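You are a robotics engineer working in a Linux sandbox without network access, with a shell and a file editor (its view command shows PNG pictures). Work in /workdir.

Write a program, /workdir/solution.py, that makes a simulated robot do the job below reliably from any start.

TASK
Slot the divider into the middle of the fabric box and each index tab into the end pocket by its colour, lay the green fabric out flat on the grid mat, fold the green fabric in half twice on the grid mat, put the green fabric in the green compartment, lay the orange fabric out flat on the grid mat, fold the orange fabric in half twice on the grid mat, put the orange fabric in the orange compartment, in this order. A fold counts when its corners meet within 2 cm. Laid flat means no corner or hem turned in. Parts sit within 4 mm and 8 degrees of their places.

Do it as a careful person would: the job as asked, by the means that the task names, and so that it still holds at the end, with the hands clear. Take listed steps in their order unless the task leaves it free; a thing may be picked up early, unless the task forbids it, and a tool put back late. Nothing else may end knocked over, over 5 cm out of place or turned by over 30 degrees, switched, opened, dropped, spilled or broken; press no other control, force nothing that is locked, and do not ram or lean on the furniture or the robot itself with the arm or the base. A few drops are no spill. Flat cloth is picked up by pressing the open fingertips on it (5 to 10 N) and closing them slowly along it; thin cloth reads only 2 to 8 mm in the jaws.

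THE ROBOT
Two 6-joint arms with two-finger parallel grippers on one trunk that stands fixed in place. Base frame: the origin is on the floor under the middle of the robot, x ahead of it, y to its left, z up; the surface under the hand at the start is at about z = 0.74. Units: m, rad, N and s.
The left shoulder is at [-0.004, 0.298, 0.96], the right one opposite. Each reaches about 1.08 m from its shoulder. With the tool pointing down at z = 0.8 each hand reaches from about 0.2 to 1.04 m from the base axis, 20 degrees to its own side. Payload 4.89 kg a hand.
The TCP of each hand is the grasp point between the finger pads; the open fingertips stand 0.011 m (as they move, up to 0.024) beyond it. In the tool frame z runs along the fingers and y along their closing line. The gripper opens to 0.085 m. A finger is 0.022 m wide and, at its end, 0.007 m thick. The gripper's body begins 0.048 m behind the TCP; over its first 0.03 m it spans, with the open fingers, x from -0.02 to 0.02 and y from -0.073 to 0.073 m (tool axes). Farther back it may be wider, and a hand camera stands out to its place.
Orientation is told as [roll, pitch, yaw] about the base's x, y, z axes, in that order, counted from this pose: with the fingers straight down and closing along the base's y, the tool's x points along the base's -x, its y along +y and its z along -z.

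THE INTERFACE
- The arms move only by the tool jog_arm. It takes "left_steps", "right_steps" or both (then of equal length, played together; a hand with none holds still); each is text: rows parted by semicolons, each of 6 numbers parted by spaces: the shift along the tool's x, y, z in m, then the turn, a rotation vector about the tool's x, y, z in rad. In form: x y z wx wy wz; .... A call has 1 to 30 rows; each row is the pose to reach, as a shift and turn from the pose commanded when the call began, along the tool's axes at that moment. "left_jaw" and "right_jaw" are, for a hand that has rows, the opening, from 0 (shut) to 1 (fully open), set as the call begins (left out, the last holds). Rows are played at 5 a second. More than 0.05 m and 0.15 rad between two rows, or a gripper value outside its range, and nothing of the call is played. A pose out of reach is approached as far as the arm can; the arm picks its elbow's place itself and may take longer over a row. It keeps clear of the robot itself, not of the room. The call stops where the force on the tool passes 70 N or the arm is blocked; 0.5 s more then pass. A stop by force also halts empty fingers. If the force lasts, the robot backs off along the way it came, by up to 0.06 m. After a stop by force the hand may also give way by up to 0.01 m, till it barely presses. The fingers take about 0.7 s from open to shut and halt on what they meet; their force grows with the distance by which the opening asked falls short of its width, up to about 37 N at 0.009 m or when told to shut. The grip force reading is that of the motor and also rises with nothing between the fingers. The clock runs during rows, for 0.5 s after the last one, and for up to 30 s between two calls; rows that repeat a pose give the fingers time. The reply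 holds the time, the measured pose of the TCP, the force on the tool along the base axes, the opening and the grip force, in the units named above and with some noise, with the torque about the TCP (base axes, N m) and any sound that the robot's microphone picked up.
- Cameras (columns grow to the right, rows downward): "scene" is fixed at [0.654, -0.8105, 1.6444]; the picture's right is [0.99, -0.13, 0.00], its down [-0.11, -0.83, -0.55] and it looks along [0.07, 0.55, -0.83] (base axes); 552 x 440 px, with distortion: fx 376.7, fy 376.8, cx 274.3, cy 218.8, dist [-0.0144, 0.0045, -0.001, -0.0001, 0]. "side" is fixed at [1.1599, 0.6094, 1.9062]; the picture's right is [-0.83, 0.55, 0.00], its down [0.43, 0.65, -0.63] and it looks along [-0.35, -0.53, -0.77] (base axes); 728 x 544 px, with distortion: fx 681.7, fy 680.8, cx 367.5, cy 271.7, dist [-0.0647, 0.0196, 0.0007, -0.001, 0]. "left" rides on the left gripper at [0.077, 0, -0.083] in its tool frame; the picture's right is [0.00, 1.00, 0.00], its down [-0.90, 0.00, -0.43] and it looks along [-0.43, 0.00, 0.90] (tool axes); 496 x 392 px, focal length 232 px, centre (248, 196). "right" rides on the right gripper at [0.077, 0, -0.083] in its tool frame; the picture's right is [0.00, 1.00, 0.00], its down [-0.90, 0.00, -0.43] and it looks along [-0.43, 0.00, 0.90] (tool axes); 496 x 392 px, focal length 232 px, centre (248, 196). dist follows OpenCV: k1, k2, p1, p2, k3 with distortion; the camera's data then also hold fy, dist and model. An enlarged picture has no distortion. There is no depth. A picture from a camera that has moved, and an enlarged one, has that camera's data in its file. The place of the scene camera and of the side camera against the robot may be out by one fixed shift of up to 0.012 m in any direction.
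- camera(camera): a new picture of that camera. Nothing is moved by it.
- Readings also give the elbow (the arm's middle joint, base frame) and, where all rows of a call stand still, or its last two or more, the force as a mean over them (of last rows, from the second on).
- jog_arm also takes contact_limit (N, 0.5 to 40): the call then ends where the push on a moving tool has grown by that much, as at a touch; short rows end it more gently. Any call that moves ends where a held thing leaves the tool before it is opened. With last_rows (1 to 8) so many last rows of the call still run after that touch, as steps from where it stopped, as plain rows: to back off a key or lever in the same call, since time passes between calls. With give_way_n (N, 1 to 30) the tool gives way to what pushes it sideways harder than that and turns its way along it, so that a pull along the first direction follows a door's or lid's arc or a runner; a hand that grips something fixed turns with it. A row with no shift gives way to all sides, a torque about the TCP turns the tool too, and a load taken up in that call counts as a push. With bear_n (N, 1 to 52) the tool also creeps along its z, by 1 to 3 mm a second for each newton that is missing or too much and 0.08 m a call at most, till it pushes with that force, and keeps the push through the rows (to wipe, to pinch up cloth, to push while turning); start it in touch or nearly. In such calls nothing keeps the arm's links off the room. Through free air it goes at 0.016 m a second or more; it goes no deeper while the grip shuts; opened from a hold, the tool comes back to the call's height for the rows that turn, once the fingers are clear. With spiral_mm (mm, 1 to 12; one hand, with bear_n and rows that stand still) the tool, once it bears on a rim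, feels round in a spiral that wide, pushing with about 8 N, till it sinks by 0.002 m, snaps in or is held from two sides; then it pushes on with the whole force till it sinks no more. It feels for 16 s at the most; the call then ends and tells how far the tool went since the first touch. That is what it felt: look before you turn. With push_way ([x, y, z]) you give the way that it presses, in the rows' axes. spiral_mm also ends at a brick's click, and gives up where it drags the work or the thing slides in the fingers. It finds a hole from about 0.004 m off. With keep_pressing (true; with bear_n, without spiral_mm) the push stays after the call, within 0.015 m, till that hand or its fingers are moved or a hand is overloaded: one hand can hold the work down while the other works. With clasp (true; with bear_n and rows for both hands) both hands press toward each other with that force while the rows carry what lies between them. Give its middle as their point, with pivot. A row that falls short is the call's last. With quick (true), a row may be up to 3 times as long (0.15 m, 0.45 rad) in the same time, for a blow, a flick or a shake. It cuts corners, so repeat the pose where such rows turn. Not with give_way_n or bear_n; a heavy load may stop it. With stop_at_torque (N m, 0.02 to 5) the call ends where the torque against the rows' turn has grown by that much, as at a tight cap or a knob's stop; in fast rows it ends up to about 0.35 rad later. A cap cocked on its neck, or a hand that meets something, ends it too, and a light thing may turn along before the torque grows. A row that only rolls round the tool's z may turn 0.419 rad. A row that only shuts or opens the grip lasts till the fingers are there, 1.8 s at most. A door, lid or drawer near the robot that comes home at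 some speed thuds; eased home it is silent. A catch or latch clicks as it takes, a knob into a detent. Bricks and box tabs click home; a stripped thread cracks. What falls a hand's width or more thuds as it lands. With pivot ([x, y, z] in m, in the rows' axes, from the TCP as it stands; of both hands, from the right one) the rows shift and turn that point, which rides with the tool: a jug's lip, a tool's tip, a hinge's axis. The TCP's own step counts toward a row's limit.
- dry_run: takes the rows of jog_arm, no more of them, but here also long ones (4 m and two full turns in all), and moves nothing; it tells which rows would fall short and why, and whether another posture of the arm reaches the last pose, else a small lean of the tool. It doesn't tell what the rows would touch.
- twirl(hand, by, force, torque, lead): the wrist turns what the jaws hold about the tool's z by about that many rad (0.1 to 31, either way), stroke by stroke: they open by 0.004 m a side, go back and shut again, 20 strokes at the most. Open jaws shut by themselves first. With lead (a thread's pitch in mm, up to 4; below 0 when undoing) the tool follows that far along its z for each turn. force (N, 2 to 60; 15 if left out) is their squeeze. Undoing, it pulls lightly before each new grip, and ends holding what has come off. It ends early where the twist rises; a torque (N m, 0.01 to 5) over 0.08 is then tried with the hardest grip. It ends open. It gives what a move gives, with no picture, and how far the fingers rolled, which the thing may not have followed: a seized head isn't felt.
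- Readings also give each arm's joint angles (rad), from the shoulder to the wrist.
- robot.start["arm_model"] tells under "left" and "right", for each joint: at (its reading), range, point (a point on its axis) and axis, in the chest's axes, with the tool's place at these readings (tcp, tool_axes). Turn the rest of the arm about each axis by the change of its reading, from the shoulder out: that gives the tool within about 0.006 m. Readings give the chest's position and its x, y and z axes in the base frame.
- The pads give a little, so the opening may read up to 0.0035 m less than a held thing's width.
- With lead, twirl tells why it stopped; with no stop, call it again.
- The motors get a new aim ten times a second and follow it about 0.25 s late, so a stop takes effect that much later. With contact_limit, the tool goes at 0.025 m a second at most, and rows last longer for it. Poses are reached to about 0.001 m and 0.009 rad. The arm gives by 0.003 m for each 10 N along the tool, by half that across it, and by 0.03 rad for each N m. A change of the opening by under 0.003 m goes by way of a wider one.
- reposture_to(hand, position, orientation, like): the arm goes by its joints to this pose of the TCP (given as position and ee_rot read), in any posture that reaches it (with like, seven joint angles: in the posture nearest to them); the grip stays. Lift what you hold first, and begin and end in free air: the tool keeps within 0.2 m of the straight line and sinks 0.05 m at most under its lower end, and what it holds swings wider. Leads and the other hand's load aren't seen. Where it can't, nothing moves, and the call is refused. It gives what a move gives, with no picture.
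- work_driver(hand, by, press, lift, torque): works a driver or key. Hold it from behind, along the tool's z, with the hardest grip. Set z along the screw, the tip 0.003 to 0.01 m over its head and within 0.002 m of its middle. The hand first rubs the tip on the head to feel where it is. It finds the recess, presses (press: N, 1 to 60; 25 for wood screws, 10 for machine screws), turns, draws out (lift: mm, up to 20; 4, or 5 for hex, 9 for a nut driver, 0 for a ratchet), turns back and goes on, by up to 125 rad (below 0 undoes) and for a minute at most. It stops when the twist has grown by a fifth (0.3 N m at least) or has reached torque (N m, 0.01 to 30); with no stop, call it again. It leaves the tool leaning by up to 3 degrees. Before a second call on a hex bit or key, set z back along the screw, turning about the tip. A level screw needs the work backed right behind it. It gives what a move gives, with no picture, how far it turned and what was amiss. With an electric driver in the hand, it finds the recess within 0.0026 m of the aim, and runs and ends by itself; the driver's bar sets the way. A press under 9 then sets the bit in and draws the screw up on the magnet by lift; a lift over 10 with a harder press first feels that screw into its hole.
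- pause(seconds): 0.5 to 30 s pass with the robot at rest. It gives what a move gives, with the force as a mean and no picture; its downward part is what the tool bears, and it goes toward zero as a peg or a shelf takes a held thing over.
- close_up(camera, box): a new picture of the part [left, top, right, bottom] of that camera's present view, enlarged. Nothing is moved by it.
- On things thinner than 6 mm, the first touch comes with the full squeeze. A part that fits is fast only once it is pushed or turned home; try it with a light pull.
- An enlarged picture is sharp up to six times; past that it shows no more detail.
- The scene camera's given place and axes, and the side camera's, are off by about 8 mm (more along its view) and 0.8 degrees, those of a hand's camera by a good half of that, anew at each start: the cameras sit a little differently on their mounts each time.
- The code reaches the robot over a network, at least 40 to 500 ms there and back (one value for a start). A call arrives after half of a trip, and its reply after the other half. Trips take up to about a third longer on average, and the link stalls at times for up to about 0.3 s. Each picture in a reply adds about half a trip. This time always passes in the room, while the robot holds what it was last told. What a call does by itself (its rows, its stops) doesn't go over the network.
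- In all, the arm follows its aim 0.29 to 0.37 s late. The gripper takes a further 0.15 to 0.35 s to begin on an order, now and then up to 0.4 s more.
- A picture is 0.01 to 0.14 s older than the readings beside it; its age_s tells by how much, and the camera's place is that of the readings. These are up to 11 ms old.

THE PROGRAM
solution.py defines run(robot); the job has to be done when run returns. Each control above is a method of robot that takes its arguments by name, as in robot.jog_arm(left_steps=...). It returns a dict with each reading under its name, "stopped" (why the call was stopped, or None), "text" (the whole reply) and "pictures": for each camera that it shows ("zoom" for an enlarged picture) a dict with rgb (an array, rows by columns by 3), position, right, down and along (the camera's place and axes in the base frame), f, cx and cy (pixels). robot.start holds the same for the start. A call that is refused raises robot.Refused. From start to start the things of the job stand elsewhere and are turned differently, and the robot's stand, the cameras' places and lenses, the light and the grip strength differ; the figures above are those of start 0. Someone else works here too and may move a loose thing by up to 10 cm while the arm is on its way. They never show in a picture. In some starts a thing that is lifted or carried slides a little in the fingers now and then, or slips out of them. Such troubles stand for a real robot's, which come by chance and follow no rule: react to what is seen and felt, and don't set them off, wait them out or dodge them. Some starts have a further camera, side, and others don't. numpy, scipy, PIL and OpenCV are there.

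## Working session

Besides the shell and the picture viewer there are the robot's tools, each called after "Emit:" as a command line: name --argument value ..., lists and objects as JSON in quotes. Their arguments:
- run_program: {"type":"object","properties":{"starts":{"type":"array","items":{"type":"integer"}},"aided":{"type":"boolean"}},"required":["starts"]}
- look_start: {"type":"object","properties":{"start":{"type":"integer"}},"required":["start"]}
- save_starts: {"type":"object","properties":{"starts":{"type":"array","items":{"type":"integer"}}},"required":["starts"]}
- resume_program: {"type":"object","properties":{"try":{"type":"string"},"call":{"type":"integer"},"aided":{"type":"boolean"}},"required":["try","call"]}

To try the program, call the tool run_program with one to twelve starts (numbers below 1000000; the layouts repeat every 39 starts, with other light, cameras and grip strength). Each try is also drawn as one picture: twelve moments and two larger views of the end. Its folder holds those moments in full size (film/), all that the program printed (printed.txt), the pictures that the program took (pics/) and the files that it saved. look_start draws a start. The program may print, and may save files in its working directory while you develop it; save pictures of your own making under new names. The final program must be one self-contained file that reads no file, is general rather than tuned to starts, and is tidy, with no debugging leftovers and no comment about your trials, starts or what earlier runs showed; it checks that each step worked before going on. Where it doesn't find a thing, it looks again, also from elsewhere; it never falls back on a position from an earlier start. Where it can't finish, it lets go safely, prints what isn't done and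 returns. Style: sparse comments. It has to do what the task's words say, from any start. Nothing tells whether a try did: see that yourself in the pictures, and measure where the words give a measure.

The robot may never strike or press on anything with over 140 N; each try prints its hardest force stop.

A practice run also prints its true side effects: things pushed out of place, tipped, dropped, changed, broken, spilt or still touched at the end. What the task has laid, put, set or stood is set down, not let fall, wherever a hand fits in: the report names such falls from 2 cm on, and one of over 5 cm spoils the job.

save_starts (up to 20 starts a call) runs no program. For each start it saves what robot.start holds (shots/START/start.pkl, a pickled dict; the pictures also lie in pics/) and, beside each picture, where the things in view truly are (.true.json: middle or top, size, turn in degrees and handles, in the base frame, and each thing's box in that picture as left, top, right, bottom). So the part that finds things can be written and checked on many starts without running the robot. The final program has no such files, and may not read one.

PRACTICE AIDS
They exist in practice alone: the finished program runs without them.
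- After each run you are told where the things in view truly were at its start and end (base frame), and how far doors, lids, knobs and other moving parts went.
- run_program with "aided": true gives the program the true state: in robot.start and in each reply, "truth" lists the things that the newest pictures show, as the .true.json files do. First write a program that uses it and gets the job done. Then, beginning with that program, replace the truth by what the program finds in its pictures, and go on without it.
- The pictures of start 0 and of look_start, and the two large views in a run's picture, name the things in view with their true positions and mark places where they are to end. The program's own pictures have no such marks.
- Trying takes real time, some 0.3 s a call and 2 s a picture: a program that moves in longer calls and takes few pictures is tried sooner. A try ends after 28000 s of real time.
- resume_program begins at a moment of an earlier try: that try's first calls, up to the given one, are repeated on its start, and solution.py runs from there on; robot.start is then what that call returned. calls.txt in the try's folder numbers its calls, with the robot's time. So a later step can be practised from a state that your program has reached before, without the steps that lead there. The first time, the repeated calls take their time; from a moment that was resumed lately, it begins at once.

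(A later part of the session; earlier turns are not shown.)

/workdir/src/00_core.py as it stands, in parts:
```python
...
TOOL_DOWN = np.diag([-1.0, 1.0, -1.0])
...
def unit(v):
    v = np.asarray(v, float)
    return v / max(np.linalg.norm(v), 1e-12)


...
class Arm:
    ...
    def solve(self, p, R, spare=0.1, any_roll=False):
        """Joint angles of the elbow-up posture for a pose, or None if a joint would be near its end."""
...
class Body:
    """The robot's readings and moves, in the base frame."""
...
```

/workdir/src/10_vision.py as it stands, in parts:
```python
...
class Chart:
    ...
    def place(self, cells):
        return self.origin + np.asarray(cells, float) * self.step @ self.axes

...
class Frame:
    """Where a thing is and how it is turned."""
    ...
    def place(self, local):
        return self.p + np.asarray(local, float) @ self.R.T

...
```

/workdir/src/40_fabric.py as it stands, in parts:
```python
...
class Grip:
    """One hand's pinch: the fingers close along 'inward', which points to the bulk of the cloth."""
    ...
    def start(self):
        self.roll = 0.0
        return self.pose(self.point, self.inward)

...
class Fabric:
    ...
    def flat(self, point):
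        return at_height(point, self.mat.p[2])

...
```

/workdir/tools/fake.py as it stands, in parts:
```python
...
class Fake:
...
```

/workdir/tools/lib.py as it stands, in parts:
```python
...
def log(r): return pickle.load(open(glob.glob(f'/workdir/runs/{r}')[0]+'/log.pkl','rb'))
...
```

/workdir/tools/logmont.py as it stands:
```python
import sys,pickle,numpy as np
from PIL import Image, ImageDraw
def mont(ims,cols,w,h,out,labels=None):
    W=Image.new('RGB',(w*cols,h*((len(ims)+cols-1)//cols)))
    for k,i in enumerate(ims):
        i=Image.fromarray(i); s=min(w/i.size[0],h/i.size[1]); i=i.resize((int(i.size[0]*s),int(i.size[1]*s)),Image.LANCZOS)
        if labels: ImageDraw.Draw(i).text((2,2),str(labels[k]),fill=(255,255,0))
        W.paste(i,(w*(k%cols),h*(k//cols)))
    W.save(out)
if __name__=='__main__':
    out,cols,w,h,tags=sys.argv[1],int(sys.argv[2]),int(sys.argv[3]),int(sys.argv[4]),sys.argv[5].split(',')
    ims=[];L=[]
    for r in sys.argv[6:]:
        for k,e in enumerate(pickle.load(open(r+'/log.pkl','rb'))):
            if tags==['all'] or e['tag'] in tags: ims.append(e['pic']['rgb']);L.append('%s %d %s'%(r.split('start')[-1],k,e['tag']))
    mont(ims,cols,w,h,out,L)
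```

View /workdir/view/a.png

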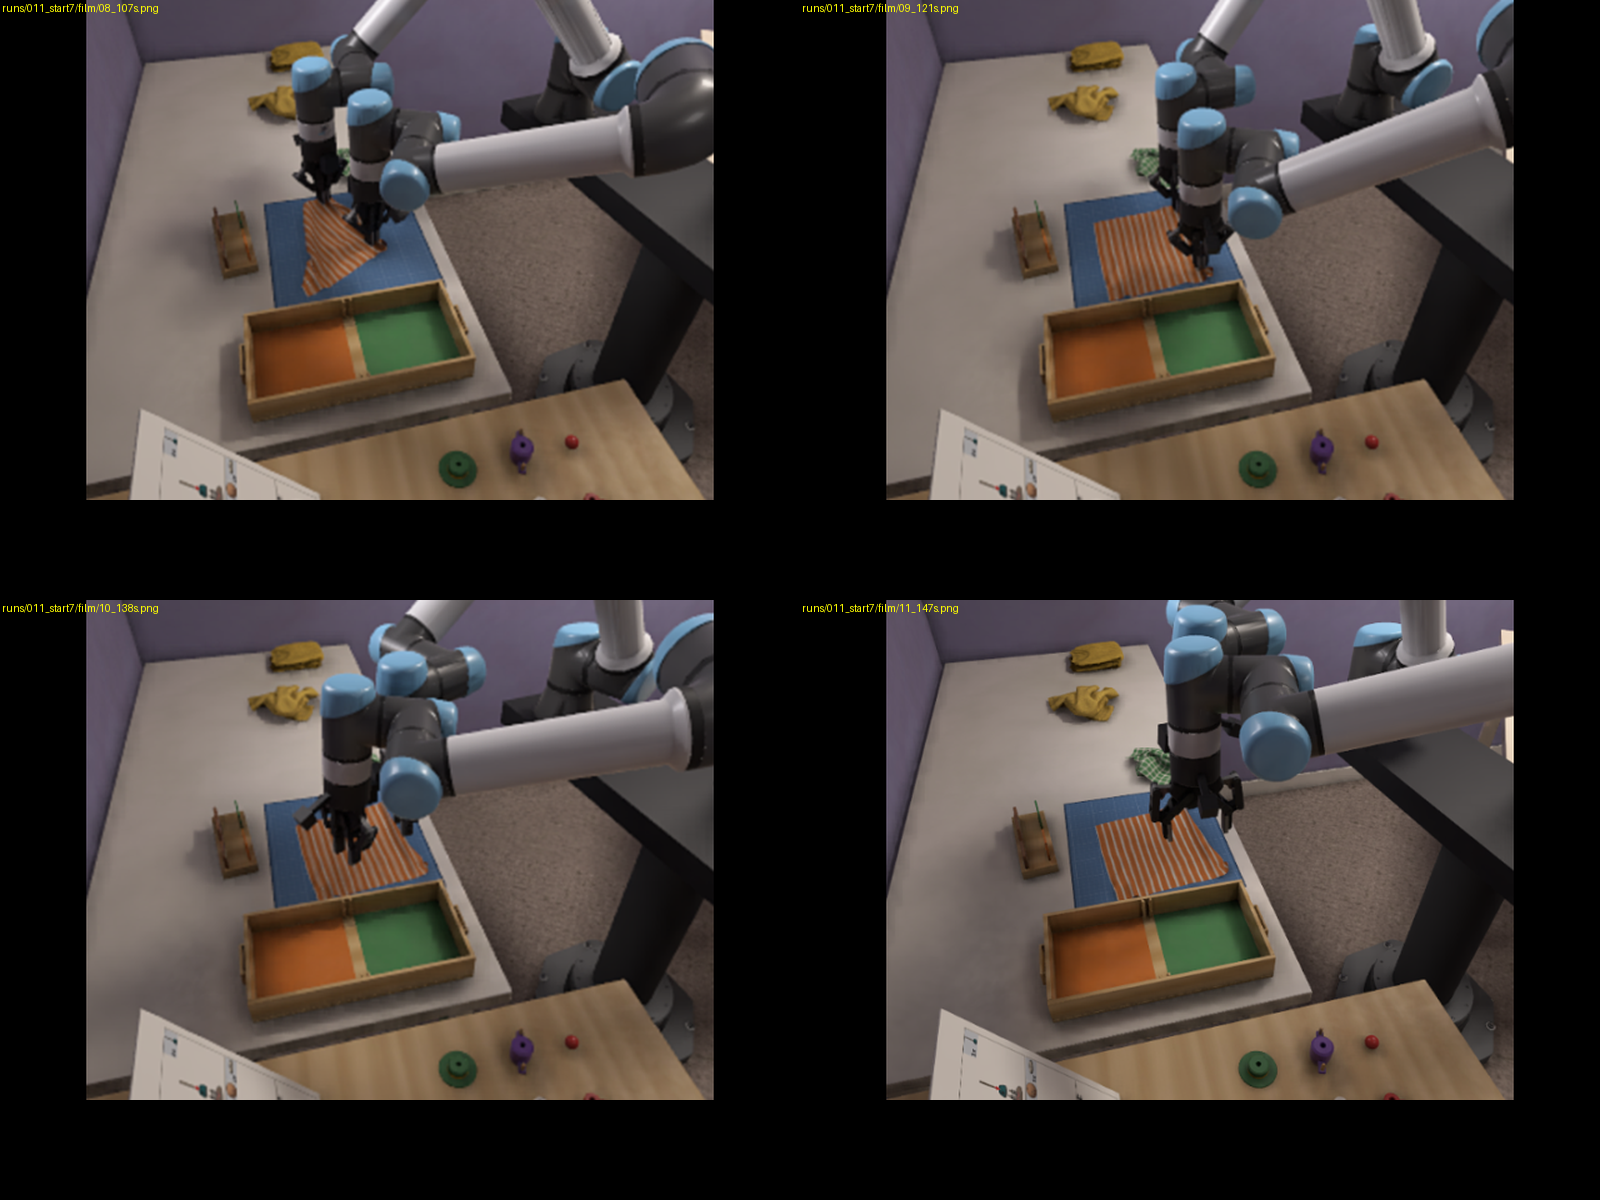

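```bash
cd /workdir; sed 's/np.float64//g' runs/011_start6/notes.txt | tail -8 | cut -c1-260; python3 tools/logmont.py view/a.png 3 600 460 all runs/011_start6; python3 - <<'E'
import sys; sys.path.insert(0,'tools')
from lib import *
L=log('011_start6')
mont([e['pic']['rgb'] for e in L[-5:]],3,600,460,'view/a.png',[e['tag'] for e in L[-5:]])
E
```

```text
[66 156 715] stretch_out
[71 167 748] pinched [('right', 0.0018, 41.0)]
[71 167 748] edge [-0.0629 -0.0833  0.    ]
[76 178 821] tail 0.25181424632001675 [((0.59), (0.002))]
[81 188 875] OFF left 0.0238 0.004 stopped in row 2 (left hand): the force on the tool passed its limit at 70 N (the readings are from after the stop); the commanded pose is now the measured one
[81 188 875] pinched [('left', 0.0027, 13.7)]
[83 195 917] taut 0.2542941635248697 0.04413196120727018 1.5276937126369814 stopped in row 13 (right hand): the force on the tool changed by as much as was asked; the commanded pose now lies on the row's line, as far along as the tool got
[90 208 1015] cloth 0.0310 ['[-0.09  0.03] 0.93 3', '[0.08 0.15] 0.24 1']
```

View /workdir/view/a.png

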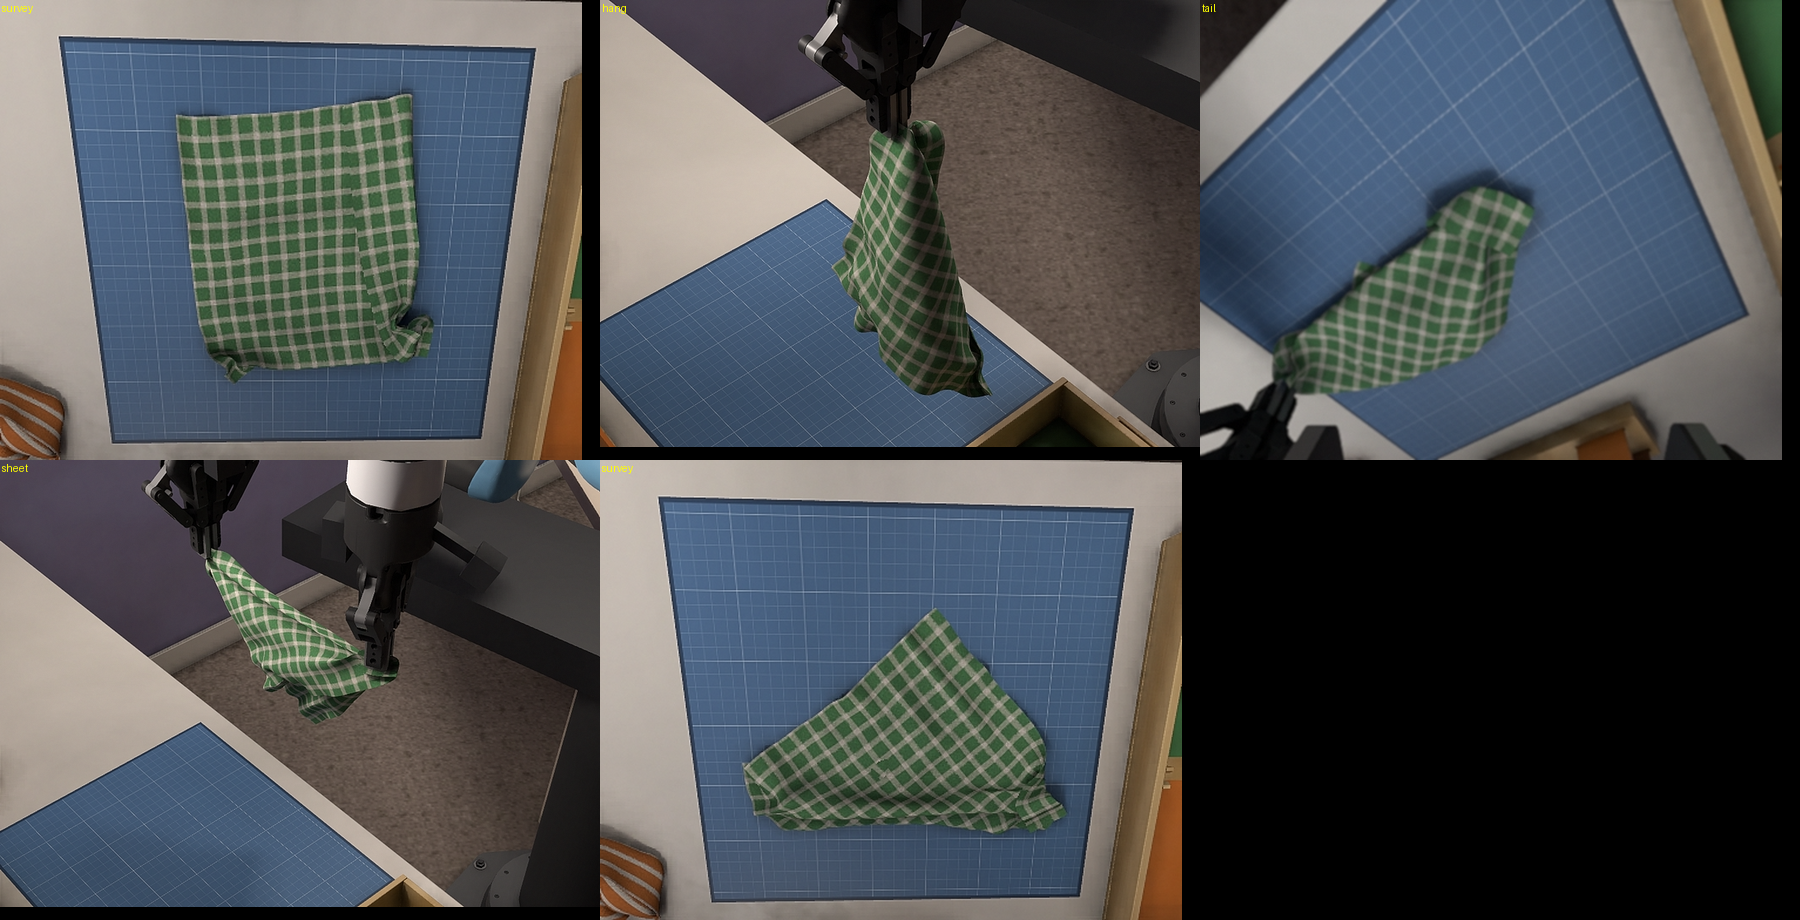

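```bash
cd /workdir; cat > tools/t8.py <<'E'
from fake import *
b=Body(Fake(7)); M=Frame.flat([.725,-.226,.74],np.radians(-9))
import time
for name,d in (('u',M.R[:,0]),('v',M.R[:,1]),('diag',unit(M.R[:,0]+M.R[:,1]))):
    print(name,'   u=',' '.join('%5.2f'%u for u in np.arange(-.12,.13,.02)))
    for v in np.arange(.15,-.13,-.03):
        row=[]
        for u in np.arange(-.12,.13,.02):
            p=Grip(b.arms['left'],M.place([u,v,0]),d,1).start()
            row.append('  -  ' if p is None else '%5.2f'%np.arccos(min(-p[1][2,2],1)))
        print('v=%5.2f'%v,' '.join(row))
t=time.time()
for i in range(100): b.arms['left'].solve(M.place([0,0.1,0.1]),TOOL_DOWN)
print((time.time()-t)*10,'ms')
print([ (s,np.round(Body(Fake(s)).arms['left'].base,3)) for s in range(0,39,6)])
E
python3 tools/t8.py
```

```text
u    u= -0.12 -0.10 -0.08 -0.06 -0.04 -0.02  0.00  0.02  0.04  0.06  0.08  0.10  0.12
v= 0.15  0.00  0.00  0.00  0.00  0.00  0.00  0.00  0.00  0.00  0.00  0.08  0.35   -  
v= 0.12  0.00  0.00  0.00  0.00  0.00  0.00  0.00  0.00  0.00  0.08  0.25   -     -  
v= 0.09  0.00  0.00  0.00  0.00  0.00  0.00  0.00  0.00  0.00  0.16  0.35   -     -  
v= 0.06  0.00  0.00  0.00  0.00  0.00  0.00  0.00  0.00  0.16  0.35   -     -     -  
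v= 0.03  0.00  0.00  0.00  0.00  0.00  0.00  0.00  0.16  0.25   -     -     -     -  
v= 0.00  0.00  0.00  0.00  0.00  0.00  0.00  0.16  0.25   -     -     -     -     -  
v=-0.03  0.00  0.00  0.00  0.00  0.00  0.16  0.25  0.35   -     -     -     -     -  
v=-0.06  0.00  0.00  0.00  0.08  0.16  0.25  0.35   -     -     -     -     -     -  
v=-0.09  0.00  0.00  0.08  0.16  0.25  0.35   -     -     -     -     -     -     -  
v=-0.12  0.00  0.16  0.25  0.35   -     -     -     -     -     -     -     -     -  
v    u= -0.12 -0.10 -0.08 -0.06 -0.04 -0.02  0.00  0.02  0.04  0.06  0.08  0.10  0.12
v= 0.15  0.00  0.00  0.00  0.00  0.00  0.00  0.00  0.00  0.00  0.00  0.08  0.16  0.25
v= 0.12  0.00  0.00  0.00  0.00  0.00  0.00  0.00  0.00  0.00  0.08  0.16  0.25  0.35
v= 0.09  0.00  0.00  0.00  0.00  0.00  0.00  0.00  0.00  0.00  0.16  0.25  0.35  0.35
v= 0.06  0.00  0.00  0.00  0.00  0.00  0.00  0.00  0.00  0.08  0.16  0.25  0.35   -  
v= 0.03  0.00  0.00  0.00  0.00  0.00  0.00  0.00  0.08  0.16  0.25  0.35   -     -  
v= 0.00  0.00  0.00  0.00  0.00  0.00  0.00  0.08  0.16  0.25  0.35   -     -     -  
v=-0.03  0.00  0.00  0.00  0.00  0.00  0.08  0.25  0.35  0.35   -     -     -     -  
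v=-0.06  0.00  0.00  0.00  0.08  0.16  0.25  0.35  0.35   -     -     -     -     -  
v=-0.09  0.00  0.00  0.08  0.16  0.25  0.35   -     -     -     -     -     -     -  
v=-0.12  0.00  0.16  0.25  0.35  0.35   -     -     -     -     -     -     -     -  
diag    u= -0.12 -0.10 -0.08 -0.06 -0.04 -0.02  0.00  0.02  0.04  0.06  0.08  0.10  0.12
v= 0.15  0.00  0.00  0.00  0.00  0.00  0.00  0.00  0.00  0.00  0.00  0.08  0.16  0.25
v= 0.12  0.00  0.00  0.00  0.00  0.00  0.00  0.00  0.00  0.00  0.08  0.16  0.25  0.35
v= 0.09  0.00  0.00  0.00  0.00  0.00  0.00  0.00  0.00  0.00  0.08  0.16  0.25  0.35
v= 0.06  0.00  0.00  0.00  0.00  0.00  0.00  0.00  0.00  0.08  0.16  0.25  0.35   -  
v= 0.03  0.00  0.00  0.00  0.00  0.00  0.00  0.00  0.08  0.16  0.25  0.35   -     -  
v= 0.00  0.00  0.00  0.00  0.00  0.00  0.00  0.08  0.16  0.25  0.35  0.35   -     -  
v=-0.03  0.00  0.00  0.00  0.00  0.00  0.08  0.16  0.25  0.35  0.35   -     -     -  
v=-0.06  0.00  0.00  0.00  0.08  0.08  0.16  0.25  0.35  0.35   -     -     -     -  
v=-0.09  0.00  0.00  0.08  0.16  0.25  0.25  0.35   -     -     -     -     -     -  
v=-0.12  0.00  0.08  0.16  0.25  0.25  0.35   -     -     -     -     -     -     -  
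2.2554564476013184 ms
[(0, array([0.06, 0.42, 0.96])), (6, array([0.06, 0.42, 0.96])), (12, array([0.06, 0.42, 0.96])), (18, array([0.06, 0.42, 0.96])), (24, array([0.06, 0.42, 0.96])), (30, array([0.06, 0.42, 0.96])), (36, array([0.06, 0.42, 0.96]))]
```

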